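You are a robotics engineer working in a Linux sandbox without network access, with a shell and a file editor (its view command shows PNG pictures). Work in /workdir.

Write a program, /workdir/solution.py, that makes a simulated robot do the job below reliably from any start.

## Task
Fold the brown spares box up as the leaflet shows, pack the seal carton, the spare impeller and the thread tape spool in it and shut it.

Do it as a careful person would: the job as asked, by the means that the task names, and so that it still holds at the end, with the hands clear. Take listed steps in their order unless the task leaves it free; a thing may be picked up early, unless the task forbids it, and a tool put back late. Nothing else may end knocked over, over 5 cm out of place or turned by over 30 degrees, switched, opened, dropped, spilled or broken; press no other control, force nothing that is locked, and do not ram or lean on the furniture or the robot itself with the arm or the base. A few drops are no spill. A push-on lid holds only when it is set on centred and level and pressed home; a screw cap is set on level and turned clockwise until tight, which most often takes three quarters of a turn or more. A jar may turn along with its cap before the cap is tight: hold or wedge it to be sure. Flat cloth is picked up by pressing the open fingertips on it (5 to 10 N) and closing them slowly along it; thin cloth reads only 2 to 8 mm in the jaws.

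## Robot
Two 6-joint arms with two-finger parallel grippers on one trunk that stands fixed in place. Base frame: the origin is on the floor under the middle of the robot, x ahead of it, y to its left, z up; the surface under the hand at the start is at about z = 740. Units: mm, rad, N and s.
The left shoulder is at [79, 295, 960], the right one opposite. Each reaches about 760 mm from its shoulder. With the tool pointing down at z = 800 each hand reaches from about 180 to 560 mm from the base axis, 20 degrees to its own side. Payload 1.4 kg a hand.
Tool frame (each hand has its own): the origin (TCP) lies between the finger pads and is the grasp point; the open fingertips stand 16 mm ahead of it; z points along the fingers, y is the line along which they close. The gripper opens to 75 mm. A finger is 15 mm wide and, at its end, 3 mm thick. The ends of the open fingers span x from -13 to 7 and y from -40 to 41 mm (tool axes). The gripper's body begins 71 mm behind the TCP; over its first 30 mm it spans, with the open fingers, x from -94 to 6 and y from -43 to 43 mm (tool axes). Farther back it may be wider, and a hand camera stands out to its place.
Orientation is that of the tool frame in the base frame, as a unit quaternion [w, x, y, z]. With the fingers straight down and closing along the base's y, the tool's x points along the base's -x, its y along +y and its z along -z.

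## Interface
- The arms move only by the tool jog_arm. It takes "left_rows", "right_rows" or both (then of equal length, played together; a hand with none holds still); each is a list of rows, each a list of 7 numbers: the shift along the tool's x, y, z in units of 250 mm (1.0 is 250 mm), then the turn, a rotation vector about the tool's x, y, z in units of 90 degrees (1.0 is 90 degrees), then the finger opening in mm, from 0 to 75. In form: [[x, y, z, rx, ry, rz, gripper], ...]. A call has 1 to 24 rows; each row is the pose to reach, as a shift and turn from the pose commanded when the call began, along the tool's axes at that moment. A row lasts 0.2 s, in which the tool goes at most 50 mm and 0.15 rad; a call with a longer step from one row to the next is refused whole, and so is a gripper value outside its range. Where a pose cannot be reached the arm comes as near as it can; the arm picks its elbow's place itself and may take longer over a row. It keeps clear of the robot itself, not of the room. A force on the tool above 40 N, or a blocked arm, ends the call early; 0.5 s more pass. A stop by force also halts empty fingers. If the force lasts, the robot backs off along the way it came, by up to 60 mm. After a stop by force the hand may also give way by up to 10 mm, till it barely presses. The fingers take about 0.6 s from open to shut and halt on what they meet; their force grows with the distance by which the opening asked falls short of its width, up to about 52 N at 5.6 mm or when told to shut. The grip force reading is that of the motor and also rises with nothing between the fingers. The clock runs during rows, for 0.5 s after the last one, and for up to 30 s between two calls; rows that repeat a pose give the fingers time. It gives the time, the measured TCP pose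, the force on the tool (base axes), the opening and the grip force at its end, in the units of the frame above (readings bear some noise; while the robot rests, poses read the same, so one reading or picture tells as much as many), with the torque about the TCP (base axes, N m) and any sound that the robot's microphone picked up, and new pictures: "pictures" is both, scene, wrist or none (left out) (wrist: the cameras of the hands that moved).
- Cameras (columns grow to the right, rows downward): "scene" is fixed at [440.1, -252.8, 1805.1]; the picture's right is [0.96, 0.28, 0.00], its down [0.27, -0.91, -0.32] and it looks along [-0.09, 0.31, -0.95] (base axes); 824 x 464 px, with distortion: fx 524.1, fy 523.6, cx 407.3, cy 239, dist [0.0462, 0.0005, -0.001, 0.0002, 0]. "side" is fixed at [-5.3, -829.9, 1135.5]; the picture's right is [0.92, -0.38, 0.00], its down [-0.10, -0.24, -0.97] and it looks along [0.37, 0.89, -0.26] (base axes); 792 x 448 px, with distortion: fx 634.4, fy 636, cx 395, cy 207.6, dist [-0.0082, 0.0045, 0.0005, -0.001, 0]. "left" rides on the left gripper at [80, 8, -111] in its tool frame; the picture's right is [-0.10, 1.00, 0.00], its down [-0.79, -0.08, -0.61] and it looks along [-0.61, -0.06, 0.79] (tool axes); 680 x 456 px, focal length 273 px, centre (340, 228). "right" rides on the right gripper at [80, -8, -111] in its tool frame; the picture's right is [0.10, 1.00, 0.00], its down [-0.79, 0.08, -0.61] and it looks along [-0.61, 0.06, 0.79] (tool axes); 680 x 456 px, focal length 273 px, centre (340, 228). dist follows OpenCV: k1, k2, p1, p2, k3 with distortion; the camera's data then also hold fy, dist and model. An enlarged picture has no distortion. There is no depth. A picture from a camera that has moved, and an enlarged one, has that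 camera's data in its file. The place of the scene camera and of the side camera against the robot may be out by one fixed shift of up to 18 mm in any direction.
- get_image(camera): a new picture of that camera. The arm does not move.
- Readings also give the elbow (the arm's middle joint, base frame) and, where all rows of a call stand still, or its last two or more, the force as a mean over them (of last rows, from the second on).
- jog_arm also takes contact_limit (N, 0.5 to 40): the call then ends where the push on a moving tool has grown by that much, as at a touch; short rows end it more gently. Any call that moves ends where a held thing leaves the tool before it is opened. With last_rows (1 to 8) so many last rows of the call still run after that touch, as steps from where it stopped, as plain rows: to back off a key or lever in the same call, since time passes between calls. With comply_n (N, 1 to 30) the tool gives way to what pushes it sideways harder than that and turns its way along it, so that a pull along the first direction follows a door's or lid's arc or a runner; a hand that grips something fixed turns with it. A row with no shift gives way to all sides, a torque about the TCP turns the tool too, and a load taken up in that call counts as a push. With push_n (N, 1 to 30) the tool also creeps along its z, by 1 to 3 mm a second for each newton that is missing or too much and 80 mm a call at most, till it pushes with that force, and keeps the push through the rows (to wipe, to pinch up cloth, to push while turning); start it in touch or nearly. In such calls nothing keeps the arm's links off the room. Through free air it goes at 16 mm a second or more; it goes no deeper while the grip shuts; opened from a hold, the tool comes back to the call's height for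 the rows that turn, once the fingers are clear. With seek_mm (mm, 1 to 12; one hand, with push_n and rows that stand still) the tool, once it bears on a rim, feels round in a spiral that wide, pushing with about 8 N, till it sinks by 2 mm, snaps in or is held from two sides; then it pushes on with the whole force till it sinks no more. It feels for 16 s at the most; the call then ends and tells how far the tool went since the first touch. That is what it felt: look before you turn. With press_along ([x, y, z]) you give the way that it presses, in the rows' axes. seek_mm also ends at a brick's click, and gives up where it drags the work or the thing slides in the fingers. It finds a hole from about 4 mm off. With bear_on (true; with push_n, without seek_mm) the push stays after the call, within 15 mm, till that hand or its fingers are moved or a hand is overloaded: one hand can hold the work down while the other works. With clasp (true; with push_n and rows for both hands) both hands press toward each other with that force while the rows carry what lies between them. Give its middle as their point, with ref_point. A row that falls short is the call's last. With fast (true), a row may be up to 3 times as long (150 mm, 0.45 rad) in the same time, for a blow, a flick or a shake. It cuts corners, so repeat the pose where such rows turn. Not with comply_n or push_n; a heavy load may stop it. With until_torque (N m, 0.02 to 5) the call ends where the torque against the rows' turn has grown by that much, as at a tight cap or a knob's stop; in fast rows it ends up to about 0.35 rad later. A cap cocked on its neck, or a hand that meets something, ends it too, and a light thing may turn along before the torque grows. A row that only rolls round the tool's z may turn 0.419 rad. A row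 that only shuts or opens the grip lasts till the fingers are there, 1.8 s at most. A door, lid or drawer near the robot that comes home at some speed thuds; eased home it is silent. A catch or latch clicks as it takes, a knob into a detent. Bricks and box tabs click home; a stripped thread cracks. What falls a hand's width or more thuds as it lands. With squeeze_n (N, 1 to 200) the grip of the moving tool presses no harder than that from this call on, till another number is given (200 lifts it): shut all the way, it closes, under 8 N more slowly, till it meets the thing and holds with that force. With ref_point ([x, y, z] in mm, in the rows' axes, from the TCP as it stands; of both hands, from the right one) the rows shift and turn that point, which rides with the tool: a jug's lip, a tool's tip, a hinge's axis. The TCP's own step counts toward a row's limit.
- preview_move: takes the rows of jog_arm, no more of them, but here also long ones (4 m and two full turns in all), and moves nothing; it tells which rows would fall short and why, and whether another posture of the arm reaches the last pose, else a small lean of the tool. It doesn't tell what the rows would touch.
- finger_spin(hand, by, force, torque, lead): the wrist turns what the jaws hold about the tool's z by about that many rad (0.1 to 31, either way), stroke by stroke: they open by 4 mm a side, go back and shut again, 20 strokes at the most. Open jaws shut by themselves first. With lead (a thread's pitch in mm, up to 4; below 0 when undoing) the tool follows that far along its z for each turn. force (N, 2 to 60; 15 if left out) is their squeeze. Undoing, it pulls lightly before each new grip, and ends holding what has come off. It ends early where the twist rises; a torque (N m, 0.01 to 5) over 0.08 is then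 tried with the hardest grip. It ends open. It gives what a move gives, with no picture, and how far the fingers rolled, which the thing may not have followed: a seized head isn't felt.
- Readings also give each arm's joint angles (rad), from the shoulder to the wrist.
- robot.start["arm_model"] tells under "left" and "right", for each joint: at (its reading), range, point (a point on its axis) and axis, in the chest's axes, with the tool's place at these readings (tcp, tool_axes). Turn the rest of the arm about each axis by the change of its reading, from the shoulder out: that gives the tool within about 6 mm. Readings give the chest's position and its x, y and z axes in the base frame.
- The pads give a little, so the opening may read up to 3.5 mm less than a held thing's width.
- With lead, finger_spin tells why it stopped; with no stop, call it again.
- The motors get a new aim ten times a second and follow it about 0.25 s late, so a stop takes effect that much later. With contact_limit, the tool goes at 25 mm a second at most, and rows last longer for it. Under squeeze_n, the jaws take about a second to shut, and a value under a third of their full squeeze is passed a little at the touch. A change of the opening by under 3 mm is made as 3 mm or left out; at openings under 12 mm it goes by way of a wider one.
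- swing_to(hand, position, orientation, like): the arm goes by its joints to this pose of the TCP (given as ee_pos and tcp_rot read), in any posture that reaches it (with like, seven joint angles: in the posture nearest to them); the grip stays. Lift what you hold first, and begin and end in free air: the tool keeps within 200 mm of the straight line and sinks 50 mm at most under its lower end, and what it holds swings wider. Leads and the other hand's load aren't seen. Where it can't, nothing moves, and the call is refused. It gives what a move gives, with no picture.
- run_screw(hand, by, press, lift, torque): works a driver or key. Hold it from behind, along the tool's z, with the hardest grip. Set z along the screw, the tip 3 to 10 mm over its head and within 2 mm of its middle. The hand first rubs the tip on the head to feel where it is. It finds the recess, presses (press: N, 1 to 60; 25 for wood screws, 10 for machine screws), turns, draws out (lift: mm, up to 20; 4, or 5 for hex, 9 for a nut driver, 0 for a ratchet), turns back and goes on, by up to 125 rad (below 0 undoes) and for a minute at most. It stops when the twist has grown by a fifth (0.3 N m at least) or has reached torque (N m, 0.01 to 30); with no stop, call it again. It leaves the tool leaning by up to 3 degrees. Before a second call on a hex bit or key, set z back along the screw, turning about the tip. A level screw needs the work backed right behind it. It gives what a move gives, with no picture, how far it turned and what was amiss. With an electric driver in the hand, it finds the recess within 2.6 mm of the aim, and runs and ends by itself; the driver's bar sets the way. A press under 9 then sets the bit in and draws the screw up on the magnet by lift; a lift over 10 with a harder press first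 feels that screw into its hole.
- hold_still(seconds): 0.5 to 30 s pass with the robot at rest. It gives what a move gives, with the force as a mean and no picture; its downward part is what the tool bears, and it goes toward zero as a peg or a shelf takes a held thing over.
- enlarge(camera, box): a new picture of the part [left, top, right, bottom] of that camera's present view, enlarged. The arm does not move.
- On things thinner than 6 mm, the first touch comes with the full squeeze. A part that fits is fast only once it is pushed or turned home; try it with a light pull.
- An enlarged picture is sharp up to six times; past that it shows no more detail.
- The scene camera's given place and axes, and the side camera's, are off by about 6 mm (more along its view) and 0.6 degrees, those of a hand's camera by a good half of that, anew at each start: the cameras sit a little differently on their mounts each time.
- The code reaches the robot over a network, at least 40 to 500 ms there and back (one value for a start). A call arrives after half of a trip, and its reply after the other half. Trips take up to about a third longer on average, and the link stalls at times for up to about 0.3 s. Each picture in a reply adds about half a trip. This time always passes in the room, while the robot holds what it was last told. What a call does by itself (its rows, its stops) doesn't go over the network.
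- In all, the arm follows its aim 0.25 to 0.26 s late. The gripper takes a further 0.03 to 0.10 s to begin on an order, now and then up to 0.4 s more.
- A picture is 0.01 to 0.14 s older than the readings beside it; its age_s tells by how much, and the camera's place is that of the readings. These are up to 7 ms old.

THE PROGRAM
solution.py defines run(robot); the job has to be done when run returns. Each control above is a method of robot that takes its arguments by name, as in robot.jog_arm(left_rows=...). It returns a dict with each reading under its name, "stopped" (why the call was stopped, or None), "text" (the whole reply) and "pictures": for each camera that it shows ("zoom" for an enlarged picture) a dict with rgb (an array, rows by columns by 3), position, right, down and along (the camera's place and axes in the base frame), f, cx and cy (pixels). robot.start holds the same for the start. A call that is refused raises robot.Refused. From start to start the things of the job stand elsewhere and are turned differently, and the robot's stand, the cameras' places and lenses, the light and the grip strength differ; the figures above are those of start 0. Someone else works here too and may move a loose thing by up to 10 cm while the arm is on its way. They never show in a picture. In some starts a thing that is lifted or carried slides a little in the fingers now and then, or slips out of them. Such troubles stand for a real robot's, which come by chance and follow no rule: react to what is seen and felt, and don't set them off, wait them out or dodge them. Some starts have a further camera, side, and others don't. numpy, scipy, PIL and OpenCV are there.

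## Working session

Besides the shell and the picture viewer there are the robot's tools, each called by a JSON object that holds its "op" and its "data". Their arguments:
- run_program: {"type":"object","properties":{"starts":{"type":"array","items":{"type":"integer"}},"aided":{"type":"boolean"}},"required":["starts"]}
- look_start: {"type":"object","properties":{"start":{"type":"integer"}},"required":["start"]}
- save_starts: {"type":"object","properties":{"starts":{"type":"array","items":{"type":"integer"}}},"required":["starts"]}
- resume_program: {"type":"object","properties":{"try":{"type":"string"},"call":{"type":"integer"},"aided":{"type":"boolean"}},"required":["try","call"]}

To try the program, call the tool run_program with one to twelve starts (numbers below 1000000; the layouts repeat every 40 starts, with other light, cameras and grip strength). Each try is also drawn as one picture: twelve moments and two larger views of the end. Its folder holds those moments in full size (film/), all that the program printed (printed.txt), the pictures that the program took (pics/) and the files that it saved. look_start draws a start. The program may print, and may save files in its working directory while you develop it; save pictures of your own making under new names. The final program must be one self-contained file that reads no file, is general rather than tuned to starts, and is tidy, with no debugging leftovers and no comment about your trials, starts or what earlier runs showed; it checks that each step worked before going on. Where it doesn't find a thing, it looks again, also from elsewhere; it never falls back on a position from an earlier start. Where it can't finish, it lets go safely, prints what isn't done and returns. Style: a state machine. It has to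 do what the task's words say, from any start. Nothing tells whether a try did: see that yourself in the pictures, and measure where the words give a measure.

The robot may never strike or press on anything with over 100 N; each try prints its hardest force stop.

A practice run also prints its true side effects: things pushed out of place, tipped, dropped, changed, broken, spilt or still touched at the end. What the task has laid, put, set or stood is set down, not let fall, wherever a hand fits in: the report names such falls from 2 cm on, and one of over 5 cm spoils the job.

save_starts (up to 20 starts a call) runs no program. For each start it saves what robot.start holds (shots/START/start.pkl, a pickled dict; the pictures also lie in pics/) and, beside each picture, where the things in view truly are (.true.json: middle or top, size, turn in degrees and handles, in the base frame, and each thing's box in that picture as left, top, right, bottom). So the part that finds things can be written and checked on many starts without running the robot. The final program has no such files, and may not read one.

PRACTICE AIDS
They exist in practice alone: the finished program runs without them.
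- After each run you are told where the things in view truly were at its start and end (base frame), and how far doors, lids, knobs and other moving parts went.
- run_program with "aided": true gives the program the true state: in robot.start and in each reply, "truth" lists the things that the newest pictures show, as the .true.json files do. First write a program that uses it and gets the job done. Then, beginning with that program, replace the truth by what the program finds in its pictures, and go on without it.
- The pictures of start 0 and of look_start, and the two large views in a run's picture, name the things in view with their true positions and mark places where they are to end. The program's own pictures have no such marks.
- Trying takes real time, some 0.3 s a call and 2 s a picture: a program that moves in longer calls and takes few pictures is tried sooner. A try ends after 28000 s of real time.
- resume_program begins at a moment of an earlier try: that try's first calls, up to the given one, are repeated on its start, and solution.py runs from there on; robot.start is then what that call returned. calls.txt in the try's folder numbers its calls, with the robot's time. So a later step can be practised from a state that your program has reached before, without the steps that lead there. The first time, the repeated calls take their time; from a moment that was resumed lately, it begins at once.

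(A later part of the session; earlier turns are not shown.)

```bash
cd /workdir && sed -n 328,542p core.py
```

```text
        smooth = cv2.GaussianBlur(self.rgb.astype('f4'), (0, 0), 0.8)
        self.brown = smooth[..., 0] - smooth[..., 2]
        tint = np.log(smooth + 6)
        self.red, self.light, self.blue = tint[..., 0] - tint[..., 1], tint[..., 1], tint[..., 2] - tint[..., 1]
        self.card = np.where(self.red < .45, np.clip((self.red - self.blue - .26) / .08, -1, 1), -1)
        self.hidden = np.zeros(self.rgb.shape[:2], 'u1')

    def pixels(self, points, place, axes):
        d = (points - place) @ axes.T
        ab = d[..., :2] / np.maximum(d[..., 2:], 1)
        if self.lens is not None:
            k, r2, a, b = self.lens, (ab ** 2).sum(-1, keepdims=True), ab[..., :1], ab[..., 1:]
            ab = ab * (1 + k[0] * r2 + k[1] * r2 * r2) + np.concatenate(
                [2 * k[2] * a * b + k[3] * (r2 + 2 * a * a), k[2] * (r2 + 2 * b * b) + 2 * k[3] * a * b], -1)
        return ab * self.focal + self.centre

    def hide(self, points, place, axes, radius):
        """Marks what balls about these points cover."""
        depth = (points - place) @ axes[2]
        near = depth > 20
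        for (u, v), d in zip(self.pixels(points[near], place, axes).clip(-9e3, 9e3), depth[near]):
            cv2.circle(self.hidden, (int(u), int(v)), int(self.focal[0] * radius / d) + 2, 1, -1)

    def hide_hull(self, points, place, axes):
        hull = cv2.convexHull(self.pixels(points, place, axes).clip(-3e3, 3e3).astype('i4'))
        cv2.fillConvexPoly(self.hidden, hull, 1)
        cv2.polylines(self.hidden, [hull], True, 1, 12)

    def on_plane(self, pixels, height, place, axes):
        """Where the rays through these pixels meet a level plane."""
        ab = (np.asarray(pixels, float) - self.centre) / self.focal
        if self.lens is not None:
            ab = ab / (1 + self.lens[0] * (ab ** 2).sum(-1, keepdims=True) / (1 + 2 * self.lens[0] * (ab ** 2).sum(-1, keepdims=True)))
        rays = ab @ axes[:2] + axes[2]
        return place + rays * (height - place[2]) / np.minimum(rays[..., 2:], -1e-3)

    def match(self, evidence, inside, outside, near, reach, steps, place, axes):
        """The place (x, y, yaw) within reach of `near` at which points inside and outside a thing best suit a picture of evidence."""
        evidence = np.pad(np.where(self.hidden, 0, evidence), 1)
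        points, signs = np.vstack([inside, outside]), np.r_[np.ones(len(inside)), -np.ones(len(outside))]
        for step in steps:
            shifts = np.stack(np.meshgrid(*[np.arange(-r, r + 1, step) for r in reach[:2]], 0), -1).reshape(-1, 1, 3) + [*near[:2], BENCH]
            yaws, scores = near[2] + np.arange(-reach[2], reach[2] + 1e-3, step / 150), []
            for yaw in yaws:
                u, v = np.clip(self.pixels(points @ turn(Z, yaw).T + shifts, place, axes) + 1.5, 0, np.array(evidence.shape[::-1]) - 1).astype(int).T
                scores.append(signs @ evidence[v, u] / len(signs))
            i, j = np.unravel_index(np.argmax(scores), np.shape(scores))
            near, reach = np.array([*shifts[j, 0, :2], yaws[i]]), (step, step, step / 150)
        return near

    def seek(self, pixels, normals, reach):
        """How far along each normal the card ends, and how sharply."""
        steps = np.arange(-reach - 2, reach + 3)
        where = (pixels[:, None] + steps[None, :, None] * normals[:, None]).transpose(2, 0, 1)[::-1]
        along = (normals * [1, -1]).T[:, :, None]
        brown = np.mean([map_coordinates(self.brown, where + k * along, order=1, mode='nearest') for k in (-4, -2, 0, 2, 4)], 0)
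        fall = brown[:, :-2] - brown[:, 2:]
        fall[map_coordinates(self.hidden, where, order=0, mode='nearest')[:, 1:-1] > 0] = 0
        beyond = np.mean([map_coordinates(self.card, where + k * normals.T[::-1, :, None], order=1, mode='nearest') for k in (3, 5, 7)], 0)
        steps = steps[1:-1]
        best = (fall * np.interp(beyond[:, 1:-1], [0, .9], [1, .2]) * np.exp(-.35 * (steps / reach) ** 2))[:, 1:-1].argmax(1) + 1
        a, b, c = (fall[np.arange(len(fall)), best + k] for k in (-1, 0, 1))
        return steps[best] + np.clip(.5 * (a - c) / np.minimum(a - 2 * b + c, -1e-6), -.5, .5), b

    def finger_apex(self, near):
        """The end of the dark finger that is expected at this pixel, or None."""
        x, y = int(near[0]) - 25, int(near[1]) - 20
        patch = cv2.GaussianBlur(self.rgb[y:y + 60, x:x + 50].astype('f4'), (0, 0), .6)
        patch = cv2.resize(patch, None, fx=4, fy=4, interpolation=cv2.INTER_CUBIC).max(2)
        dark, bright = np.percentile(patch[-40:], 15), np.percentile(patch[:60], 30)
        mask = cv2.morphologyEx((patch < (dark + bright) / 2).astype('u1'), cv2.MORPH_OPEN, np.ones((7, 7)))
        count, labels, stats, _ = cv2.connectedComponentsWithStats(mask)
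        if count < 2 or bright < 1.5 * dark:
            return None
        rows, columns = np.nonzero(labels == 1 + np.argmax(stats[1:, 4]))
        top = rows.min()
        if top < 6:
            return None
        return np.array([x + (columns[rows < top + 8].mean() + .5) / 4 - 1, y + (top + .5) / 4 - 1])


class Belief:
    """A Kalman filter for the joints' offsets, the cameras' mounts, the box's place and its creases' angles."""

    OFFSET = {'left': slice(0, 6), 'right': slice(6, 12)}
    PLAY = {'left': slice(12, 18), 'right': slice(18, 24)}
    MOUNT = {'left': slice(24, 30), 'right': slice(30, 36), 'scene': slice(36, 42)}
    BOX = slice(42, 45)
    CREASE = {name: 45 + i for i, name in enumerate(NAMES[1:])}
    SLACK = np.r_[[.008] * 12, [0] * 12, [1.5, 1.5, 1.5, .004, .004, .004] * 3, 4, 4, .015, [2] * 14]    # for doubt in the model
    CREEP = np.r_[[0] * 45, [.5] * 14]
    APEXES = np.array([[5.7, -39.55, 16.5], [5.7, 39.55, 16.5]])

    def __init__(self):
        offsets, mount = rad([1.2, 1.2, 1.2, 2.2, 2, 2.2]), [3, 3, 4.5, .007, .007, .007]
        self.x = np.zeros(59)
        self.P = np.diag(np.r_[offsets, offsets, [1e-4] * 12, mount, mount, [12, 12, 14, .011, .011, .011],
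                               [300, 300, 3], [.1] * 14] ** 2)

    def renew(self, index, value, spread):
        """Forgets what was known about some entries."""
        self.x[index] = value
        self.P[index, :] = 0
        self.P[:, index] = 0
        index = np.arange(len(self.x))[index]
        self.P[index, index] = np.square(spread)

    def expect(self, spread=8, **angles):
        for name, angle in angles.items():
            self.renew(self.CREASE[name], angle, spread)

    def box_nudged(self, shift=6, angle=2):
        self.P[self.BOX, self.BOX] += np.diag([shift, shift, rad(angle)]) ** 2

    def offsets(self, hand, x=None):
        x = self.x if x is None else x
        return x[self.OFFSET[hand]] + x[self.PLAY[hand]]

    def box(self, x=None):
        bx, by, yaw = (self.x if x is None else x)[self.BOX]
        return turn(Z, yaw), np.array([bx, by, BENCH])

    def angles(self, x=None):
        x = self.x if x is None else x
        return {name: x[i] for name, i in self.CREASE.items()}

    def spread(self, name):
        return np.sqrt(self.P[self.CREASE[name], self.CREASE[name]])

    def camera(self, view, x=None):
        """The true place and axes of a view's camera."""
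        x = self.x if x is None else x
        mount = x[self.MOUNT[view.camera]]
        if view.camera == 'scene':
            return view.place + mount[:3], view.axes @ exp_rot(mount[3:]).T
        p, R = view.chain.links(view.q + self.offsets(view.camera, x))[:2]
        return p + R @ (view.mount + mount[:3]), view.mount_axes @ (R @ exp_rot(mount[3:])).T

    def jacobian(self, measure, x, entries):
        base, J = measure(x), None
        for i in entries:
            moved = x.copy()
            step = 1e-3 * np.sqrt(self.P[i, i]) + 1e-7
            moved[i] += step
            J = np.zeros((len(base), len(x))) if J is None else J
            J[:, i] = (measure(moved) - base) / step
        return base, J

    def posterior(self, J, weights, P):
        return np.linalg.solve(np.eye(len(P)) + P @ (J.T * weights) @ J, P)

    def update(self, measure, seen, noise, entries, gate=4):
        """Takes in a measurement unless it is too unlikely."""
        base, J = self.jacobian(measure, self.x, entries)
        error = seen - base
        if error @ np.linalg.solve(J @ self.P @ J.T + noise ** 2 * np.eye(len(error)), error) > gate ** 2:
            return False
        self.P = self.posterior(J, noise ** -2, self.P)
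        self.x = self.x + self.P @ J.T @ error / noise ** 2
        return True

    def see_fingers(self, view):
        """The open fingertips show how the camera sits on the hand."""
        index = self.MOUNT[view.camera]

        def measure(x):
            return view.pixels(self.APEXES, view.mount + x[index][:3], view.mount_axes @ exp_rot(x[index][3:]).T).ravel()

        seen = [view.finger_apex(near) for near in measure(self.x).reshape(2, 2)]
        return all(s is not None for s in seen) and self.update(
            measure, np.ravel(seen), 0.8, range(index.start, index.stop))

    def rim_pixels(self, view, x, panel, points):
        Rb, tb = self.box(x)
        poses = list(panel_poses(self.angles(x)).values())
        R, t = np.array([p[0] for p in poses])[panel], np.array([p[1] for p in poses])[panel]
        return view.pixels((np.einsum('nij,nj->ni', R, points) + t) @ Rb.T + tb, *self.camera(view, x))

    def silhouette(self, view, x):
        """Rim points at which the card should stand against something else, with their picture normals."""
        (Rb, tb), (place, axes), poses = self.box(x), self.camera(view, x), panel_poses(self.angles(x))
        eye, panel = Rb.T @ (place - tb), RIM[:, 0].astype(int)
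        R, t = (np.array([p[k] for p in poses.values()])[panel] for k in (0, 1))
        out, up = np.einsum('nij,nj->ni', R[:, :, :2], RIM[:, 3:]), R[:, :, 2]
        rays = np.einsum('nij,nj->ni', R[:, :, :2], RIM[:, 1:3]) + t + up * CARD / 2 - eye
        face = np.where((rays * out).sum(1) * (rays * up).sum(1) < 0, 1, -1)[:, None]
        points, rays = np.c_[RIM[:, 1:3], (1 + face) * CARD / 2], rays + face * up * CARD / 2
        across, depth = np.cross(rays, np.cross(out, up)), rays @ Rb.T @ axes[2]
        across *= (np.sign((across * (out + face * up)).sum(1)) * np.maximum(depth / view.focal[0], .6)
                   / (np.linalg.norm(across, axis=1) + 1e-9))[:, None]
        pixels, beside = (view.pixels((eye + r) @ Rb.T + tb, place, axes) for r in (rays, rays + across))
        along = view.pixels((eye + rays + np.cross(out, up)) @ Rb.T + tb, place, axes) - pixels
        normals = along[:, ::-1] * [1, -1] / (np.linalg.norm(along, axis=1, keepdims=True) + 1e-9)
        normals *= np.sign((normals * (beside - pixels)).sum(1))[:, None]
        keep = (depth > 30) & (np.linalg.norm(along, axis=1) * depth > .3 * view.focal[0]) & (pixels > 6).all(1) & (pixels < np.array(view.hidden.shape[::-1]) - 7).all(1)
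        keep[keep] = view.hidden[tuple(pixels[keep].astype(int).T[::-1])] == 0
        for k, wanted in ((-2, panel), (2.5, -1), (5, -1)):
            keep[keep] = first_hit(poses, eye, (rays + k * across)[keep]) == np.broadcast_to(wanted, keep.shape)[keep]
        return panel[keep], points[keep], pixels[keep], normals[keep]

    def see_box(self, view):
        """Fits the card's outline to a picture; gives the share of the outline that was found."""
        parts = [self.MOUNT[view.camera], self.BOX]
        if view.camera in HANDS:
            parts += [self.OFFSET[view.camera], self.PLAY[view.camera]]
        entries = [i for s in parts for i in range(s.start, s.stop)] + list(self.CREASE.values())
        x, widest, loose = self.x, None, self.P + np.diag(self.SLACK ** 2)
        for reach in (40, 25, 14, 8, 5, 3, 3):
            panel, points, pixels, normals = self.silhouette(view, x)
            if len(panel) < 15:
                return 0
            J = self.jacobian(lambda y: (self.rim_pixels(view, y, panel, points) * normals).sum(1), x, entries)[1]
            widest = widest or max(8, 3 * np.sqrt(np.percentile((J @ loose * J).sum(1), 90)))
            reach = int(min(reach, widest))
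            shift, sharp = view.seek(pixels, normals, reach)
```

```bash
cd /workdir && sed -n 1,420p job.py
```

```text
from collections import Counter
from enum import Enum
from itertools import compress, islice, product
from scipy.ndimage import distance_transform_edt
from scipy.sparse import csr_matrix
from scipy.sparse.csgraph import dijkstra
from core import *
from sv import *

# ---------------------------------------------------------------- ways of laying a hand on the box
# A pose is the place of the fingertips and the tool's axes, in the box frame.

FLAT_WIDTH = {'L': 54.7, 'R': 54.7, 'F': 55, 'I': 52.6, 'flap': 46.1, 'LW': 46, 'RW': 46}


def sin(angle):
    return np.sin(rad(angle))


def cos(angle):
    return np.cos(rad(angle))


def heading(angle):
    return np.array([cos(angle), sin(angle), 0])


def ray(angle):
    return np.array([cos(angle), sin(angle)])


def between(a, b, step):
    """Values from after a up to b, no more than step apart."""
    return np.linspace(a, b, int(abs(b - a) / step) + 2)[1:]


def filled_in(path, count):
    """So many rows from each row of a table to the next."""
    return [row for a, b in zip(path, path[1:]) for row in np.linspace(a, b, count + 1)[1:]]


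def springs_back_to(angle):
    """Where a crease comes to rest after it was held at this angle."""
    return 0.635 * angle - 6


class Way:
    """One way to do a step: its cost, its telling poses with their finger openings, and the panels it touches."""

    cost, hands, touches, rests = 0, HANDS, (), ('base',)
    held = None     # how many of the poses are taken while the other hand holds the box
    outcomes = ()   # crease angles that it may leave behind when it goes wrong

    def keys(self):
        raise NotImplementedError


class Across(Way):
    """The jaws across the crease of a panel that lies flat: x runs outward from the crease, w up."""

    def __init__(self, name, side, lean, along=0):
        _, point, out, _ = PANELS[name]
        self.name, self.width, self.out = name, FLAT_WIDTH[name], np.array([*out, 0.])
        self.axis = np.cross(self.out, Z)
        self.origin = np.array([*point, 6 * abs(sin(lean))]) + along * self.axis
        self.R = upright(side * self.axis, lean)
        self.outer = np.sign(self.R[:, 1] @ self.out)
        self.cost, self.touches, self.rests = 0.3 * abs(lean), (name,), ('base', name)
        self.outcomes = [{name: angle} for angle in (0, 20, 42, 65, 88)]
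        self.label = (name, side, lean, along)

    def pose(self, x, w, tilt, y=0):
        """The point that lies y outward of the middle between the tips is at (x, w); the hand tilts inward."""
        R = turn(self.axis, rad(tilt)) @ self.R
        return self.origin + x * self.out + w * Z - y * self.outer * R[:, 1], R

    def polar(self, radius, angle):
        """The shut fingers lie along the panel."""
        return self.pose(radius * cos(angle), CARD / 2 + radius * sin(angle), angle - 90)


class Pinch(Across):
    """The inner finger holds the crease down while the outer one takes the edge up."""

    TILT = 44

    def keys(self):
        return [(self.pose(20, 30, -4), 75), (self.pose(20, 0, -4), 75), (self.pose(0, 3, Pinch.TILT, -26), 52),
                (self.pose(5, 45, 5, -37), 75)]


class Swing(Across):
    """The fingers take the lifted edge by its faces and turn it past upright."""

    TILT, FULL, FLAP, PART = -25, 149, 124, 104

    def __init__(self, name, side, lean, top):
        super().__init__(name, side, lean)
        self.top, self.cost = top, self.cost + 22 * (top == self.PART)
        self.label += (top,)

    def viewing(self):
        return self.pose(-25, 85, 15)

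    def keys(self):
        return [(self.pose(self.width + 14, 40, self.TILT, 16), 32), (self.pose(self.width - 8, 6, self.TILT, 16), 32),
                *[(self.polar(self.width - 14, angle), 3) for angle in between(90, self.top, 35)],
                (self.polar(self.width + 15, 80), 40), (self.viewing(), 75)]


class Stand(Swing):
    """A pinch and then a swing."""

    def keys(self):
        return Pinch.keys(self) + super().keys()


class Grasp(Way):
    """The fingers take a standing side, ear or wing by its faces from above."""

    GAP = 36

    def __init__(self, name, angles, flip, lean):
        self.name, self.angles, self.touches, self.cost = name, angles, (name, name[0]), 0.3 * abs(lean)
        up = np.array([1. if name[0] == 'R' else -1., 0, 0])
        self.point = np.array({'': (123, 0), 'B': (123, 103), 'F': (123, -103), 'W': (108, 196)}[name[1:]] + (CARD / 2,)) * [up[0], 1, 1]
        self.R = turn(Z, rad(lean)) @ np.array([flip * Y, np.cross(-up, flip * Y), -up]).T
        self.outcomes = [{name: angle} for angle in (-10, 20, 55, 87)]
        self.label = (name, flip, lean)

    def pose(self, back=0, **angles):
        R, t = panel_poses({**self.angles, **angles})[self.name]
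        return R @ (self.point - back * self.R[:, 2]) + t, R @ self.R

    def keys(self):
        return [(self.pose(40), self.GAP), (self.pose(), self.GAP)]


class EarTurn(Grasp):
    """The jaws come down already turned a little; shutting them brings the ear there."""

    SIDE, FIRST, TOP = 87, 22, 148

    def at(self, angle, back=0):
        return self.pose(back, **{self.name[0]: self.SIDE, self.name: angle})

    def start(self):
        return min(self.angles[self.name] + self.FIRST, max(self.angles[self.name], 45))

    def first(self, back=0):
        return self.pose(back, **{self.name: self.start()})

    def keys(self):
        return [(self.first(40), 62), (self.first(), 62), (self.at(60), 3), (self.at(90), 3), (self.at(120), 3), (self.at(self.TOP), 3), (self.at(80, 40), 24)]


class Lift(Grasp):
    """A wing serves as the handle by which the lid and the back wall come off the bench."""

    TOP = 60

    def __init__(self, name, angles, flip, lean):
        super().__init__(name, angles, flip, lean)
        self.touches, self.rests, self.outcomes = (name,), ('base', 'B'), [{'B': angle} for angle in (0, 22, 45)]

    def keys(self):
        return super().keys() + [(self.pose(B=self.TOP), 3), (self.pose(40, B=springs_back_to(self.TOP)), self.GAP)]


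class WallGrasp(Way):
    """The fingers take the finished front wall by its faces."""

    GAP, touches = 36, ('F', 'T', 'I', 'LF', 'RF')

    def __init__(self, u, flip, lean):
        self.tip, self.R, self.cost = np.array([u, -63, 38.]), upright(flip * X, lean), 0.2 * abs(lean)
        self.label = ('wall', u, flip, lean)

    def pose(self, back=0):
        return self.tip - back * self.R[:, 2], self.R

    def keys(self):
        return [(self.pose(45), self.GAP), (self.pose(), self.GAP)]


def wall_grasps():
    return [WallGrasp(flip * u, flip, lean) for flip in (1, -1) for u in (0, 45) for lean in (-15, 0, 18, 36)]


class Shut(Way):
    """The jaws straddle the lid's far crease. The rear finger pushes the lid over, the front one bends the flap inward."""

    # the angles of the back wall and of the lid, the hand's tilt toward the front, the opening
    RAISE = np.array([(20, 0, -35, 75), (88, 0, -35, 75), (90, 12, -40, 75)])
    CLOSE = np.array([(90, 12, -40, 75), (90, 12, -40, 56), (90, 12, -31, 46), (90, 12, -21, 34), (90, 13, -19, 32), (90, 40, 9, 32),
                      (89, 74, 40, 32), (90, 74, 25, 44), (90, 76, 5, 58), (90, 93, 0, 60)], float)
    REACH, touches, held = 31, ('lid', 'flap', 'LW', 'RW', 'F', 'T', 'I', 'LF', 'RF'), 4
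    SHUT = dict(B=88, lid=94, flap=86)
    outcomes = [dict(B=wall, lid=lid, flap=72) for wall, lid in ((22, 0), (50, 0), (55, 20), (60, 45), (84, 62), (87, 80))] + [SHUT]

    def __init__(self, angles, side, lean, u):
        self.start, self.u, self.cost = (angles['B'], angles['lid'], -35, 75), u, 0.3 * abs(lean) + 0.1 * abs(u)
        self.R, self.lower = upright(side * X, lean), 6 * abs(sin(lean))
        self.rear = np.sign(self.R[1, 1])
        self.label = ('shut', side, lean, u)

    def at(self, wall, lid, tilt, gap, back=0):
        R, t = panel_poses({'B': wall, 'lid': lid})['lid']
        tool, slope = turn(X, rad(tilt)) @ self.R, turn(X, rad(max(wall + lid, 90 + tilt)))
        rear_tip = R @ [self.u, 244.5, CARD / 2] + t - slope @ [0, self.REACH, CARD / 2] + (self.lower + back) * turn(X, rad(tilt))[:, 2]
        return rear_tip - self.rear * gap / 2 * tool[:, 1], tool

    def push(self, wall, lid, tilt, gap):
        """The force that turns the lid, and that which keeps the jaws from riding up over the crease."""
        return 1.2 * turn(X, rad(wall + lid))[:, 2] - np.interp(gap, [34, 46], [2.5, 0]) * turn(X, rad(tilt))[:, 2]

    def keys(self):
        return [(self.at(*self.start, 70), 75), *[(self.at(*k), k[3]) for k in (self.start, *self.CLOSE[[0, 4, 5, 6, 9]])],
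                (self.at(*self.CLOSE[-1], 60), 75)]


class PressShut(Shut):
    """The flap is in; the lid only has to go down."""

    def keys(self):
        return [(self.at(*self.CLOSE[-2], 50), 75), (self.at(*self.CLOSE[-1]), 60)]


class Hold(Way):
    """Both fingertips press the blank on the bench."""

    GAP = 70

    def __init__(self, panel, v, direction, lean):
        self.tip = np.array([0, v, CARD + 6 * abs(sin(lean))])
        self.R, self.cost, self.rests = upright(heading(direction), lean), 0.15 * abs(lean), ('base', panel)
        self.label = (panel, v, direction, lean)

    def pose(self, up=0):
        return self.tip + up * Z, self.R

    def keys(self):
        return [(self.pose(30), self.GAP), (self.pose(), self.GAP)]


def holds(*spots):
    return [Hold(*spot, direction, lean) for spot in spots for direction in range(0, 360, 30) for lean in (-15, 0, 20, 36)]


class Roll(Across):
    """The front wall: it is pushed up, its top crease is broken, and its inner wall is rolled over."""

    # the wall's angle, that of both top creases together, the hand's tilt, the push inward and downward
    RISE = np.array([(0, 22, -28, 0, 0), (15, 38, -28, 1.5, -1), (35, 45, -25, 2, -.5), (60, 42, -20, 2, .5), (85, 40, -15, 2, 1.5)])
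    # the outer fingertip's height, the hand's tilt, the opening, the push inward and downward
    TUCK = np.array([(48, -40, 75, 3.5, 0), (48, -40, 50, 3, .5), (47, -20, 48, 2, 2), (43, 0, 46, 1, 3), (29, 0, 40, 0, 3.5), (9, 0, 36, 0, 3)])
    LOW, TOP, LOCKED = 22, 100, dict(F=89.6, T=81, I=98.4)

    def __init__(self, side, lean):
        super().__init__('F', side, lean)
        self.touches, self.rests = ('F', 'T', 'I', 'LF', 'RF'), ('base', 'F', 'I')
        self.outcomes = [dict(zip('FTI', angles)) for angles in (
            (0, 0, 20), (25, 2, 22), (50, 2, 22), (22, 52, 20), (18, 75, 32), (50, 55, 25), (55, 60, 55))] + [self.LOCKED]

    def on_edge(self, wall, bend, tilt, off=0):
        """The shut fingers lie against the inner wall's edge."""
        edge = 55 * ray(wall) + 6.9 * ray(wall + 10) + 52.6 * ray(wall + bend) + 1.5 * ray(wall + bend - 90) + [0, 1.5]
        return self.pose(*(edge - min(11, edge[1] - 6) * ray(max(wall + bend, 102 + tilt)) + [off, 0]), tilt, -1.5)

    def deep(self, wall, top, back=0):
        """The jaws hold the inner wall and the wall's top as one; their tips lie just short of the top crease."""
        return self.pose(*(55 * ray(wall) + (back + 1) * ray(wall + top) + [0, 1.5]), wall + top - 90)

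    def behind(self, wall, off=0, back=0):
        """The jaws are wide open, the outer finger lies behind the wall's top."""
        tilt = np.interp(wall, [40, 80], [-25, self.TUCK[0, 1]])
        top = 55.5 * ray(wall) + 1.5 * ray(wall - 90) + [off, 1.5]
        return self.pose(*(top - np.interp(wall, [25, 60], [6, 9]) * ray(max(wall, 90 + tilt)) + back * ray(90 + tilt)), tilt, 37.5)

    def astride(self, height, tilt, gap):
        """The outer finger keeps the wall upright, the inner one bears on the inner wall."""
        return self.pose(2.5 + tilt / 40, height, tilt, gap / 2)

    def keys(self):
        return ([(self.on_edge(0, 45, -28, 25), 0), *[(self.on_edge(*k[:3]), 0) for k in self.RISE[::2]], (self.deep(52, 22, 80), 40),
                 (self.deep(self.LOW, self.TOP), 3), (self.behind(30, 10, 60), 75), (self.behind(30), 75)]
                + [(self.astride(*k[:3]), k[2]) for k in self.TUCK[[0, 3]]] + [(self.astride(w, 0, 40), 40) for w in (7, 80)])


class Take:
    """The jaws round a part; the direction of the hand's camera is in the part's frame."""

    def __init__(self, direction, lean):
        self.direction, self.lean = direction, lean
        self.tip, self.R = (3.5 + 6 * abs(sin(lean))) * Z, upright(heading(direction), lean)

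    def pose(self, place, up=0):
        return self.tip + [*place[:2], BENCH + up], turn(Z, place[2]) @ self.R


class Put(Way):
    """A part is lowered into the box, as near to its slot as the walls and the other parts let it and the fingers."""

    WALLS = np.array([(-85, -58), (85, 61.5)])
    FLOOR = np.array([(-81, -53), (81, 61.5)])      # what the wings and the flap leave free
    CLEAR = 72                                      # a part is edged this far from the middle, well out of the wings' way
    ABOVE, touches = 70, ('L', 'R', 'F', 'T', 'I', 'LF', 'RF', 'LB', 'RB')

    def __init__(self, part, direction, lean, hands, others):
        self.take, self.hands, self.gap = Take(direction, lean), hands, part.width + 8
        fingers = (hand_points(self.gap) - TIP * Z) @ self.take.R.T + self.take.tip + CARD * Z
        fingers = fingers[fingers[:, 2] < 61]
        low = np.maximum(self.WALLS[0] - fingers[:, :2].min(0), self.FLOOR[0] - part.body[:, :2].min(0)) + 3.5
        high = np.minimum(self.WALLS[1] - fingers[:, :2].max(0), self.FLOOR[1] - part.body[:, :2].max(0)) - 3.5
        spots = np.insert(np.clip(np.mgrid[-8:9:2, -12:13:6].reshape(2, -1).T + part.slot, low, high), 2, 0, axis=1)
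        moving = np.vstack([fingers[fingers[:, 2] < 34], part.body[part.body[:, 2] == 0] + 2 * CARD * Z])
        room = np.minimum(others.query(spots[:, None] + moving, distance_upper_bound=9)[0].min(1), 8)
        costs = np.abs(spots[:, :2] - part.slot) @ [1.2, .7] + 4 * (8 - room)
        best = np.argmin(costs)
        self.spot, self.cost = spots[best], costs[best] + .1 * abs(lean)
        self.fits = (low <= high).all() and room[best] > 2.5 and abs(self.spot[0] - part.slot[0]) < 9
        self.final = np.array([np.clip(self.spot[0], *np.array([-1, 1]) * (self.CLEAR - part.body[:, 0].max())), *self.spot[1:]])
        self.label = (part.name, direction, lean, self.spot[:2], round(room[best], 1))

    def pose(self, up=0, spot=None):
        return self.take.pose(self.spot if spot is None else spot, CARD + up - BENCH)

    def keys(self):
        return [(self.pose(self.ABOVE), self.gap), (self.pose(), self.gap)]


def place_frames(places):
    """Rotations and shifts of box frames from rows of x, y and yaw."""
    c, s, zero = np.cos(places[:, 2]), np.sin(places[:, 2]), np.zeros(len(places))
    return np.stack([c, -s, zero, s, c, zero, zero, zero, zero + 1], -1).reshape(-1, 3, 3), np.c_[places[:, :2], zero + BENCH]


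# ---------------------------------------------------------------- where to do a step

class Planner:
    """Finds a hand and a way for a step, a place for the box at which there is one, and a route to that place."""

    AXES = np.arange(220, 680, 20), np.arange(-380, 400, 20), rad(np.arange(0, 360, 10))
    CORNER, VOXEL, VOXELS = np.array([-100, -800, BENCH]), 8, (140, 200, 48)
    LEVER = np.array([1, 1, 170])       # a turn of one radian counts as so many millimetres

    def __init__(self, rig, scout):
        self.rig, self.belief, self.scout = rig, rig.belief, scout
        self.resting = {hand: arm.chain.surface(arm.chain.solve(*rig.REST[hand]), 75, KEPT_CLEAR) for hand, arm in rig.arms.items()}
        self.field = self.things = None
        self.chosen, self.failed = [], []       # hands with the first poses of their ways

    def note_failure(self):
        self.failed, self.chosen = self.failed + self.chosen, []

    def failures(self, hand, way):
        """How often much the same way has gone wrong."""
        return sum(hand == h and np.linalg.norm(way.tips[0] - w.tips[0]) < 25 and np.trace(way.turns[0].T @ w.turns[0]) > 2.98 for h, w in self.failed)

    def voxels(self, points):
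        return tuple(np.moveaxis(np.clip((points - self.CORNER) / self.VOXEL + .5, 0, np.array(self.VOXELS) - 1).astype(int), -1, 0))

    def map_room(self):
        """Maps how far each point lies from the robot's trunk and from the things on the bench."""
        empty, self.things = np.ones(self.VOXELS, bool), cKDTree(np.vstack([self.CORNER, *self.rig.obstacles.values()]))
        empty[self.voxels(self.things.data)] = False
        points = np.moveaxis(np.indices(self.VOXELS), 0, -1) * self.VOXEL + self.CORNER
        self.field = np.minimum(distance_transform_edt(empty) * self.VOXEL, trunk_distance(points))

    def room(self, points, places):
        """How far points that go with the box stay from all else."""
        R, t = place_frames(places)
        return self.field[self.voxels(points @ R.transpose(0, 2, 1) + t[:, None])].min(1)

    def on_bench(self, places, names, margin):
        R, t = place_frames(places)
        corners = R[:, :2, :2] @ np.vstack([PANELS[name][3] for name in names]).T + t[:, :2, None]
        return (corners.min(2) > self.scout.bench[0] + margin).all(1)

    def free(self, places):
        """How much room the box has at these places; none where it would not lie safely on the bench."""
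        points = panel_points(self.belief.angles())
        points = np.vstack([points[::60], outline_of(points), outline_of(points[points[:, 2] < 12], 20)])
        return np.where(self.on_bench(places, ('base', 'B'), -30), self.room(points, places), -1)

    def clear_of_box(self, ways):
        """Those ways in which the hand keeps off the panels that it is not to touch."""
        angles, trees, kept = self.belief.angles(), {}, []
        for way in ways:
            if way.touches not in trees:
                points = panel_points(angles, [name for name in NAMES if name not in way.touches])
                trees[way.touches] = cKDTree(np.vstack([points[points[:, 2] > 12], [0, 0, 1e4]]))
            poses, way.gaps = zip(*way.keys())
            way.tips, way.turns = map(np.array, zip(*poses))
            hands = np.array([(hand_points(gap) - TIP * Z) @ R.T + tip for (tip, R), gap in zip(poses, way.gaps)])
            way.points, way.while_held = hands.reshape(-1, 3), hands[:way.held].reshape(-1, 3)
            room = trees[way.touches].query(way.points, distance_upper_bound=20)[0].min()
            if room > 6 and hands[:, -len(HAND_BODY):, 2].min() > 10:
                way.penalty = way.cost + 20 - min(room, 20)
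                way.outline = np.vstack([outline_of(way.points[way.points[:, 2] < top]) for top in (way.points[:, 2].min() + 25, 125, 999)
                                         if top > way.points[:, 2].min()])
                kept.append(way)
        return kept

    def pair(self, ways, holding):
        """Notes for each way which holds leave it room."""
        for way in ways:
            tree = cKDTree(way.while_held)
            way.holds = np.array([tree.query(hold.points[::3], distance_upper_bound=30)[0].min() > 22 for hold in holding], bool)

    def joints(self, hand, way, places):
        R, t = place_frames(places)
        q, slack = self.rig.arms[hand].chain.inverse(way.tips @ R.transpose(0, 2, 1) + t[:, None], R[:, None] @ way.turns,
                                                     self.belief.offsets(hand))
        return q, slack.min(1)

    def reaches(self, hand, ways, places, wanted):
        """For each way and place, whether the hand gets there."""
        good = np.zeros((len(ways), len(places)), bool)
        for row, way in zip(good, ways):
```

```bash
cd /workdir && sed -n 420,830p job.py
```

```text
        for row, way in zip(good, ways):
            left = np.flatnonzero(self.on_bench(places, way.rests, 100 * wanted - 5) & (hand in way.hands))
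            left = left[self.joints(hand, way, places[left])[1] > wanted]
            row[left] = self.room(way.outline, places[left]) > 8 + 70 * wanted
        return good

    def ranked(self, hand, ways, place, avoid, wanted):
        """The ways that this hand can take at a place, the best first, each with its worth and the arm's joints."""
        trees = self.things, cKDTree(avoid)
        tried = [(way, *self.joints(hand, way, place)) for way, good in zip(ways, self.reaches(hand, ways, place, wanted)) if good[0]]
        tried = [(min(100 * slack[0], 30) - way.penalty - 15 * self.failures(hand, way), way, q[0]) for way, q, slack in tried]
        for worth, way, q in sorted(tried, key=lambda entry: -entry[0])[:20]:
            room = min(self.rig.clearance(hand, k, gap, trees, False) for k, gap in zip(q, way.gaps))
            if room > 8 + 70 * wanted + 6 * self.failures(hand, way):
                yield worth + min(room - 30, 0), way, q

    def at(self, place, ways, holding, wanted):
        """The working hand, its way and the other hand's hold; or None."""
        place, choices = np.atleast_2d(place), []
        for hand in HANDS:
            for worth, way, q in islice(self.ranked(hand, ways, place, self.resting[other(hand)], wanted), 3):
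                if not holding:
                    choices.append((worth, hand, way, None))
                    continue
                swept = np.vstack([self.rig.arms[hand].chain.surface(k, gap, KEPT_CLEAR) for k, gap in zip(q[:way.held], way.gaps)])
                holds_left = list(compress(holding, way.holds))
                choices += [(min(worth, other_worth), hand, way, hold) for other_worth, hold, _ in
                            islice(self.ranked(other(hand), holds_left, place, swept, wanted), 3)]
        return max(choices, key=lambda choice: choice[0])[1:] if choices else None

    def change(self, start, goal):
        change = goal - start
        change[..., 2] = (change[..., 2] + np.pi) % (2 * np.pi) - np.pi
        return change

    def standing_sides(self):
        return [name for name in 'LR' if self.belief.angles()[name] > 48]

    def routes(self):
        """The cost of sliding the box to each place of a grid, and each place's forerunner. Only a standing side turns it."""
        here, turns = self.belief.x[Belief.BOX], (-1, 0, 1) if self.standing_sides() else (0,)
        self.grid = np.stack(np.meshgrid(*self.AXES, indexing='ij'), -1).reshape(-1, 3) + [0, 0, here[2]]
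        room, shape = self.free(self.grid), [len(axis) for axis in self.AXES]
        reached = np.min([np.linalg.norm(self.grid[:, :2] - arm.chain.foot[:2], axis=1) for arm in self.rig.arms.values()], 0) < 640
        distance = np.linalg.norm(self.change(here, self.grid) * self.LEVER, axis=1)
        usable = reached & (room >= np.minimum(max(self.free(here[None])[0], 0) + distance / 8 - 4, 14))
        cells, index = np.indices(shape).reshape(3, -1).T, np.arange(len(room))
        near = np.flatnonzero(usable & (distance < 45) & np.isin((cells[:, 2] + 1) % shape[2] - 1, turns))
        links = [(np.full(len(near), len(room)), near, distance[near] + 1)]
        for step in product((-1, 0, 1), (-1, 0, 1), turns):
            to = np.ravel_multi_index((cells + step).T, shape, mode=('clip', 'clip', 'wrap'))
            keep = usable & usable[to] & (to != index)
            length = np.linalg.norm(self.change(self.grid[keep], self.grid[to[keep]]) * self.LEVER, axis=1)
            links.append((index[keep], to[keep], length * np.interp(room[to[keep]], [10, 35], [3, 1])))
        source, target, cost = map(np.concatenate, zip(*links))
        cost, before = dijkstra(csr_matrix((cost, (source, target)), (len(room) + 1,) * 2), indices=len(room), return_predecessors=True)
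        return np.where(room > 16, cost[:-1], np.inf), before

    def station(self, ways, holding, wanted):
        """A route to the nearest place at which one of the ways can be taken, or None."""
        cost, before = self.routes()
        order = np.argsort(cost)[:np.isfinite(cost).sum()]
        failed = np.full((1, 3), 1e4)
        for cells in np.array_split(order, len(order) // 1000 + 1):
            good = np.zeros(len(cells), bool)
            for hand in HANDS:
                works = self.reaches(hand, ways, self.grid[cells], wanted)
                left = np.flatnonzero(works.any(0))
                held = not holding or np.array([way.holds for way in ways]) @ self.reaches(other(hand), holding, self.grid[cells[left]], wanted)
                good[left] |= (works[:, left] & held).any(0)
            for cell in cells[good]:
                if len(failed) > 60 or np.linalg.norm(self.change(self.grid[cell], failed) * self.LEVER, axis=1).min() < 38:
                    continue
                if self.at(self.grid[cell], ways, holding, wanted):
                    route = [cell]
                    while before[route[0]] < len(self.grid):
                        route.insert(0, before[route[0]])
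                    return list(self.grid[route])
                failed = np.vstack([failed, self.grid[cell]])
        return None

    def path(self, goal):
        """Places on the straight way from where the box is to the goal."""
        start = self.belief.x[Belief.BOX]
        change = self.change(start, goal)
        return start + np.linspace(0, 1, int(np.linalg.norm(change * self.LEVER) / 14) + 2)[:, None] * change

    def carrier(self, route):
        """The farthest place of a route to which one hand can slide the box, with that hand and its hold."""
        angles = self.belief.angles()
        holding = self.clear_of_box([Grasp(name, angles, flip, lean) for name in self.standing_sides() for flip in (1, -1)
                                     for lean in (-30, -15, 0, 15, 30)] or holds(('base', 25)))
        for goal in route[::-1]:
            path = self.path(goal)
            room = self.free(path)
            if len(route) > 1 and room.min() < min(room[0] - 5, 12):
                continue
            tried = [(way.penalty - min(100 * self.joints(hand, way, path)[1].min(), 30), hand, way) for hand in HANDS
                     for way, good in zip(holding, self.reaches(hand, holding, path[::-1][::2], .08)) if good.all()]
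            for _, hand, way in sorted(tried, key=lambda entry: entry[0])[:12]:
                trees = self.things, cKDTree(self.resting[other(hand)])
                q, slack = self.joints(hand, way, path)
                if slack.min() > .08 and min(self.rig.clearance(hand, k, way.GAP, trees, False) for k in q[::3, 1]) > 12:
                    return goal, hand, way
        raise Trouble('neither hand can slide the box')


# ---------------------------------------------------------------- the steps

class Carrier:
    """Picks the parts up from the bench and sets them down on it."""

    ABOVE = 55

    def __init__(self, rig, scout, planner):
        self.rig, self.scout, self.planner = rig, scout, planner

    def note(self, *args, **options):
        pass

    def trees(self, hand, part):
        """All that a hand has to keep clear of while it handles a part."""
        R, t = self.rig.belief.box()
        things = [points for name, points in self.rig.obstacles.items() if name != part.name]
        return cKDTree(np.vstack([panel_points(self.rig.belief.angles()) @ R.T + t, *things])), cKDTree(self.planner.resting[other(hand)])

    def worth(self, hand, poses, gap, trees):
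        """How easily a hand gets to these poses; 0 if it does not."""
        q, slack = self.rig.arms[hand].chain.inverse(*map(np.array, zip(*poses)), self.rig.belief.offsets(hand))
        room = slack.min() > .03 and min(self.rig.clearance(hand, k, gap, trees, False) for k in q)
        return (min(100 * slack.min(), 25) + 1.5 * min(room, 20)) * (room > 6)

    def takes(self, hand, part, place, leans, trees, crosswise=False):
        """The ways in which a hand can take a part at a place, the best first."""
        takes = [Take(direction, lean) for lean in leans for direction in range(0, 360, 15 if part.is_round else 90 if crosswise else 180)]
        worth = [self.worth(hand, [take.pose(place), take.pose(place, self.ABOVE)], 75, trees) for take in takes]
        order = np.argsort([.3 * abs(take.lean) - w for take, w in zip(takes, worth)])
        return [takes[i] for i in order if worth[i]]

    def confirm(self, hand, part):
        """Looks from the hand whether the part still lies where it was."""
        before = part.place
        if part not in self.scout.spot_parts(self.rig.glance(hand)):
            self.scout.put_down(part, None)
            raise Trouble(f'the {part.name} is not where it was')
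        if np.linalg.norm((part.place - before) * [1, 1, 50]) > 25:
            raise Trouble(f'the {part.name} has been moved')

    def pick(self, hand, part, take):
        rig, arm = self.rig, self.rig.arms[hand]
        rig.park(other(hand))
        rig.travel(hand, *take.pose(part.place, self.ABOVE), 75)
        self.confirm(hand, part)
        place = part.place
        tip, R = take.pose(place)
        rig.move(hand, dict(tip=tip + 32 * Z, R=R), dict(tip=tip + 1 * Z, step=8))
        rig.settle(hand, 1.5)
        rig.move(hand, dict(grip=0, rows=7), squeeze_n=rig.PART_SQUEEZE)
        self.note(' picked', part.name, place[:2], take.direction, take.lean, hand=hand, truth=True)
        self.scout.put_down(part, None)
        if not -9 < arm.gap - np.ptp(part.corners @ heading(take.direction + 90)) < 4:
            raise Trouble(f'the {part.name} is not between the fingers')
        arm.load = (part.points(place) - tip) @ R + TIP * Z
        rig.move(hand, dict(tip=tip + 34 * Z, step=10))
        self.still_holds(hand, part)

    def still_holds(self, hand, part):
        if self.rig.arms[hand].gap < 25:
            raise Trouble(f'the {part.name} has slipped out of the fingers')

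    def release(self, hand, gap, up):
        arm = self.rig.arms[hand]
        arm.grip, arm.load = arm.gap, None
        self.rig.move(hand, dict(grip=gap), dict(rows=3), squeeze_n=200)
        self.rig.move(hand, dict(tip=self.rig.tip(hand)[0] + up * Z, step=10))

    def set_down(self, hand, part, take, place):
        self.rig.travel(hand, *take.pose(place, 34), 0)
        self.still_holds(hand, part)
        self.rig.move(hand, dict(tip=take.pose(place, 8)[0], step=10), dict(tip=take.pose(place, -1)[0], step=3))
        self.release(hand, 75, self.ABOVE)
        self.scout.put_down(part, place)
        self.confirm(hand, part)

    def move_aside(self, part):
        """Lays a part far to the right, where it is out of the way and handy to pack; False if no hand can take it."""
        (x0, y0), (x1, y1) = self.scout.bench
        spots = np.mgrid[y0 + 60:y1 - 60:25, x0 + 55:x1 - 55:25].reshape(2, -1).T[:, ::-1]
        for hand in HANDS[::-1]:
            trees, foot = self.trees(hand, part), self.rig.arms[hand].chain.foot
            takes = self.takes(hand, part, part.place, (-25, -12, 0, 15, 25, 35, 44), trees, True)
            for spot in spots[trees[0].query(np.insert(spots, 2, BENCH, axis=1))[0] > 75] if takes else ():
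                for take, swerve in product(takes[:4], (0, 45, -45, 90, -90)):
                    place = np.array([*spot, np.arctan2(*(foot[:2] - spot)[::-1]) + rad(swerve - take.direction)])
                    if all(self.worth(hand, [t.pose(place), t.pose(place, self.ABOVE)], 75, trees) > 42
                           for t in (take, Take(take.direction * part.is_round, 15))):
                        self.note('aside', hand, part.name, place[:2])
                        self.pick(hand, part, take)
                        self.set_down(hand, part, take, place)
                        return True
        return False

    def pull(self, part):
        """Draws a part that lies too far off nearer under the shut fingertips."""
        rig, hand = self.rig, self.scout.nearer_hand(part.points(part.place).mean(0))
        trees, home = self.trees(hand, part), unit([*rig.arms[hand].chain.foot[:2] - part.place[:2], 0])

        def poses(R):
            tip = np.array([*part.place[:2], BENCH + part.height]) + (15 if part.height < 20 else 4) * home
            return [(tip + 35 * Z + 20 * home, R), (tip, R), (tip + 80 * home, R), (tip + 80 * home + 50 * Z, R)]

        turns = [upright(home, lean) @ turn(Z, rad(roll)) for lean in (48, 54, 60) for roll in (-90, -65, 65, 90)]
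        worth = [self.worth(hand, poses(R), 0, trees) for R in turns]
        if not max(worth):
            raise Trouble(f'the {part.name} is out of reach')
        R = turns[np.argmax(worth)]
        rig.park(other(hand))
        rig.travel(hand, *poses(R)[0], 75)
        self.confirm(hand, part)
        _, on, nearer, off = (tip for tip, _ in poses(R))
        rig.move(hand, dict(tip=on + 14 * Z, grip=0, rows=5))
        rig.settle(hand, 2)
        rig.move(hand, dict(tip=on - 1.5 * Z, step=3), dict(force=-4 * Z, rows=2), dict(tip=nearer, force=1.5 * home - 4 * Z, step=6),
                 dict(force=0 * Z, rows=2), dict(tip=off, step=10), dict(grip=75, rows=3))
        self.note(' pulled', part.name, hand=hand, truth=True)
        self.scout.put_down(part, None)
        self.scout.spot_parts(rig.glance(hand))

    def clear_away(self):
        """Moves aside that part which lies most in the way; False if there is none left."""
        loose = [part for part in self.scout.parts if part.place is not None and part.spot is None and not part.moved_aside]
        for part in sorted(loose, key=lambda part: np.linalg.norm(part.place[:2] - (400, 50))):
            part.moved_aside = True
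            if self.move_aside(part):
                return True
        return False


class Folder:
    """The steps that are done on the box."""

    def __init__(self, rig, scout):
        self.rig, self.belief, self.scout, self.planner = rig, rig.belief, scout, Planner(rig, scout)
        self.carrier = Carrier(rig, scout, self.planner)
        self.outcomes = ()

    def note(self, *args, **options):
        pass

    def leg(self, pose, **options):
        R, t = self.belief.box()
        return dict(tip=R @ pose[0] + t, R=R @ pose[1], **options)

    def approach(self, hand, pose, grip):
        """Goes to a pose by the box and looks at it from there."""
        self.rig.travel(hand, **self.leg(pose), grip=grip)
        before = self.belief.x[Belief.BOX].copy()
        self.check(hand)
        if np.linalg.norm(self.planner.change(before, self.belief.x[Belief.BOX]) * Planner.LEVER) > 22:
            raise Trouble('the box has been moved')

    def check(self, hand, guesses=({},)):
        found = self.belief.explain([self.rig.glance(hand)], guesses)
        if not found:
            raise Trouble('the box does not look as expected')
        return found

    def has_card(self, hand):
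        return 1 < self.rig.arms[hand].gap < 5

    def prepare(self, ways, holding=()):
        """Chooses how to do a step, having first slid the box to where it can be done."""
        planner, self.outcomes, self.planner.chosen = self.planner, (), []
        wanted, ways, holding = len(holding), planner.clear_of_box(ways), planner.clear_of_box(holding)
        if not ways or wanted and not holding:
            raise Trouble('the box leaves the hand no room')
        planner.pair(ways, holding)
        for count in range(10):
            self.scout.spot_parts(self.rig.overview())
            planner.map_room()
            choice = planner.at(self.belief.x[Belief.BOX], ways, holding, .07 if count else .12)
            if choice:
                self.note('plan', choice[0], choice[1].label, choice[2] and choice[2].label)
                self.rig.park(other(choice[0]))
                self.outcomes = choice[1].outcomes
                planner.chosen = [(hand, way) for hand, way in zip((choice[0], other(choice[0])), choice[1:]) if way]
                return choice
            route = planner.station(ways, holding, .22) or planner.station(ways, holding, .14)
            if not route and self.carrier.clear_away():
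                continue
            route = route or planner.station(ways, holding, .09)
            if not route:
                break
            self.slide(*planner.carrier(route))
        raise Trouble('there is no place at which the hands reach the box')

    def slide(self, goal, hand, way):
        """Slides the box over the bench: by a standing side, or under two fingertips while it is flat."""
        rig, by_side = self.rig, isinstance(way, Grasp)
        self.note('slide', hand, way.label, goal[:2], deg(goal[2]))
        self.rig.park(other(hand))
        if by_side:
            self.approach(hand, way.pose(40), way.GAP)
            way.angles = self.belief.angles()
            rig.move(hand, self.leg(way.pose(), step=10), dict(grip=0, rows=5))
            if not self.has_card(hand):
                raise Trouble('the side is not between the fingers')
        else:
            self.hold(hand, way, 5)
        rows, path = [], self.planner.path(goal)
        force = 0 * Z if by_side else 2 * unit([*(path[-1] - path[0])[:2], 0]) - 5 * Z
        for place in path[1:]:
            self.belief.x[Belief.BOX] = place
            rows += rig.line(hand, **self.leg(way.pose()), force=force)
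        rig.play(hand, rows)
        if by_side:
            rig.move(hand, dict(rows=2), dict(grip=30, rows=4), self.leg(way.pose(45)), dict(grip=75, rows=2))
        else:
            rig.move(hand, dict(rows=2), dict(force=-2 * Z, rows=4))
            self.let_go(hand, way)
        self.measure(hand)

    def hold(self, hand, way, press=12):
        self.approach(hand, way.pose(30), way.GAP)
        self.rig.move(hand, self.leg(way.pose(6)), self.leg(way.pose(-2), step=3))
        self.rig.move(hand, self.leg(way.pose(), force=-press * Z))

    def let_go(self, hand, way):
        self.rig.move(hand, dict(force=0 * Z), self.leg(way.pose(30)))

    def measure(self, hand, spread=8, otherwise=(), **expected):
        """Looks how far the creases stand after a step that may also have nudged the box."""
        self.belief.expect(spread, **expected)
        self.belief.box_nudged()
        found = self.check(hand, [{}, *otherwise])
        self.note(' seen', {n: f'{self.belief.angles()[n]:.0f}+-{self.belief.spread(n):.1f}' for n in expected}, f'fit {found:.2f}', truth=True)

    def pinch(self, hand, way):
        """Lifts the edge of a flat panel so that it stays off the bench."""
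        rig, arm, width, tilt = self.rig, self.rig.arms[hand], way.width, -4
        middle = width + 5 - 37.5

        def tilting_moment():
            moment = arm.moment - np.cross(TIP * arm.pose[1][:, 2] / 1000, arm.felt)
            return -moment @ self.belief.box()[0] @ way.axis

        def rolled(tilt, gap):
            pose = way.pose(middle - gap / 2, 3, tilt, -gap / 2)
            return self.leg(pose, force=-7 / max(np.hypot(*pose[1][:2, 2]), .44) * Z, point=-way.outer * gap / 2 * Y)

        self.approach(hand, way.pose(middle, 30, tilt), 75)
        rig.move(hand, self.leg(way.pose(middle, 8, tilt)), self.leg(way.pose(middle, -1.5, tilt), step=3))
        rig.move(hand, self.leg(way.pose(middle, 1, tilt), force=-16 * Z))
        for count in range(16):     # until both fingertips bear
            outer_bears = tilting_moment() <= -.3
            if count and not outer_bears:
                break
            tilt += .5 if outer_bears else -2
            rig.move(hand, self.leg(way.pose(middle, 1, tilt), rows=2))
        if tilting_moment() > .1:
            tilt -= .5
            rig.move(hand, self.leg(way.pose(middle, 1, tilt), rows=2))
        rig.move(hand, dict(grip=width + 14, force=-10 * Z, rows=2))
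        rig.move(hand, dict(grip=width + 9, rows=2))
        rig.move(hand, dict(grip=width - 8, rows=8), squeeze_n=14)
        gap, gaps, level = arm.gap, [arm.gap], tilt
        for goal in (20, 32, Pinch.TILT):
            rig.move(hand, *[rolled(t, gap) for t in between(tilt, goal, 4)])
            tilt = goal
            gaps.append(arm.gap)
            if arm.gap < width - 7:
                break
        else:
            self.rig.dwell(6)
        self.note('pinched', level, count, gaps, truth=True)
        rig.move(hand, *[rolled(t, gap) for t in between(tilt, 20, 5)])
        arm.grip = arm.gap
        rig.move(hand, dict(grip=75, force=0 * Z, rows=3), self.leg(way.pose(middle - gap / 2, 25, 15, -37)),
                 self.leg(way.pose(5, 45, 5, -37)), squeeze_n=200)
        self.measure(hand, **{way.name: 18})

    def swing(self, hand, way):
        """Takes a lifted panel by its faces and bends it so far that it stays nearly upright."""
        rig, tilt = self.rig, way.TILT
        angle = self.belief.angles()[way.name]
        edge_x, edge_w = way.width * cos(angle), way.width * sin(angle)
        depth = min((edge_w - 5) / cos(tilt), 20)
        top = way.top if depth > 10 else 75       # a shallow hold only serves to raise the edge further
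        x, w, radius = edge_x + depth * sin(tilt), edge_w - depth * cos(tilt), way.width - depth

        def outer_tip(x, w, **options):
            return self.leg(way.pose(x, w, tilt, 16), **options)

        self.approach(hand, way.pose(x + 22, edge_w + 20, tilt, 16), 32)
        rig.move(hand, outer_tip(x + 10, w + 4, step=8), outer_tip(x + 6, w, step=4))
        rig.settle(hand, 1.5)
        rig.move(hand, outer_tip(x - 1, w, step=3))
        rig.settle(hand)
        rig.move(hand, dict(grip=0, rows=5), squeeze_n=10)
        rig.move(hand, self.leg(way.polar(radius - 1, 90 + tilt), step=4), dict(rows=2), squeeze_n=200)
        angle, held = 90 + tilt, self.has_card(hand)
        if held:
            rig.move(hand, *[self.leg(way.polar(radius, a), force=-np.interp(a, [100, 130], [3, 6]) * Z)
                             for a in between(angle, top, 4)])
            self.rig.dwell(12 if top > 120 else 5)
            self.note(' held', depth, hand=hand, truth=True)
            angle = max(springs_back_to(top), 90 + tilt)
            rig.move(hand, *[self.leg(way.polar(radius, a), force=0 * Z) for a in between(top, angle, 4)])
        rig.move(hand, dict(grip=24, rows=4), self.leg(way.polar(way.width + 15, angle)), self.leg(way.viewing(), grip=75))
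        if held and way.name in 'LR' and top == way.FULL:      # the ears have rubbed on the walls beside them
            self.belief.expect(4, **{way.name + ear: -11 for ear in 'FB'})
```

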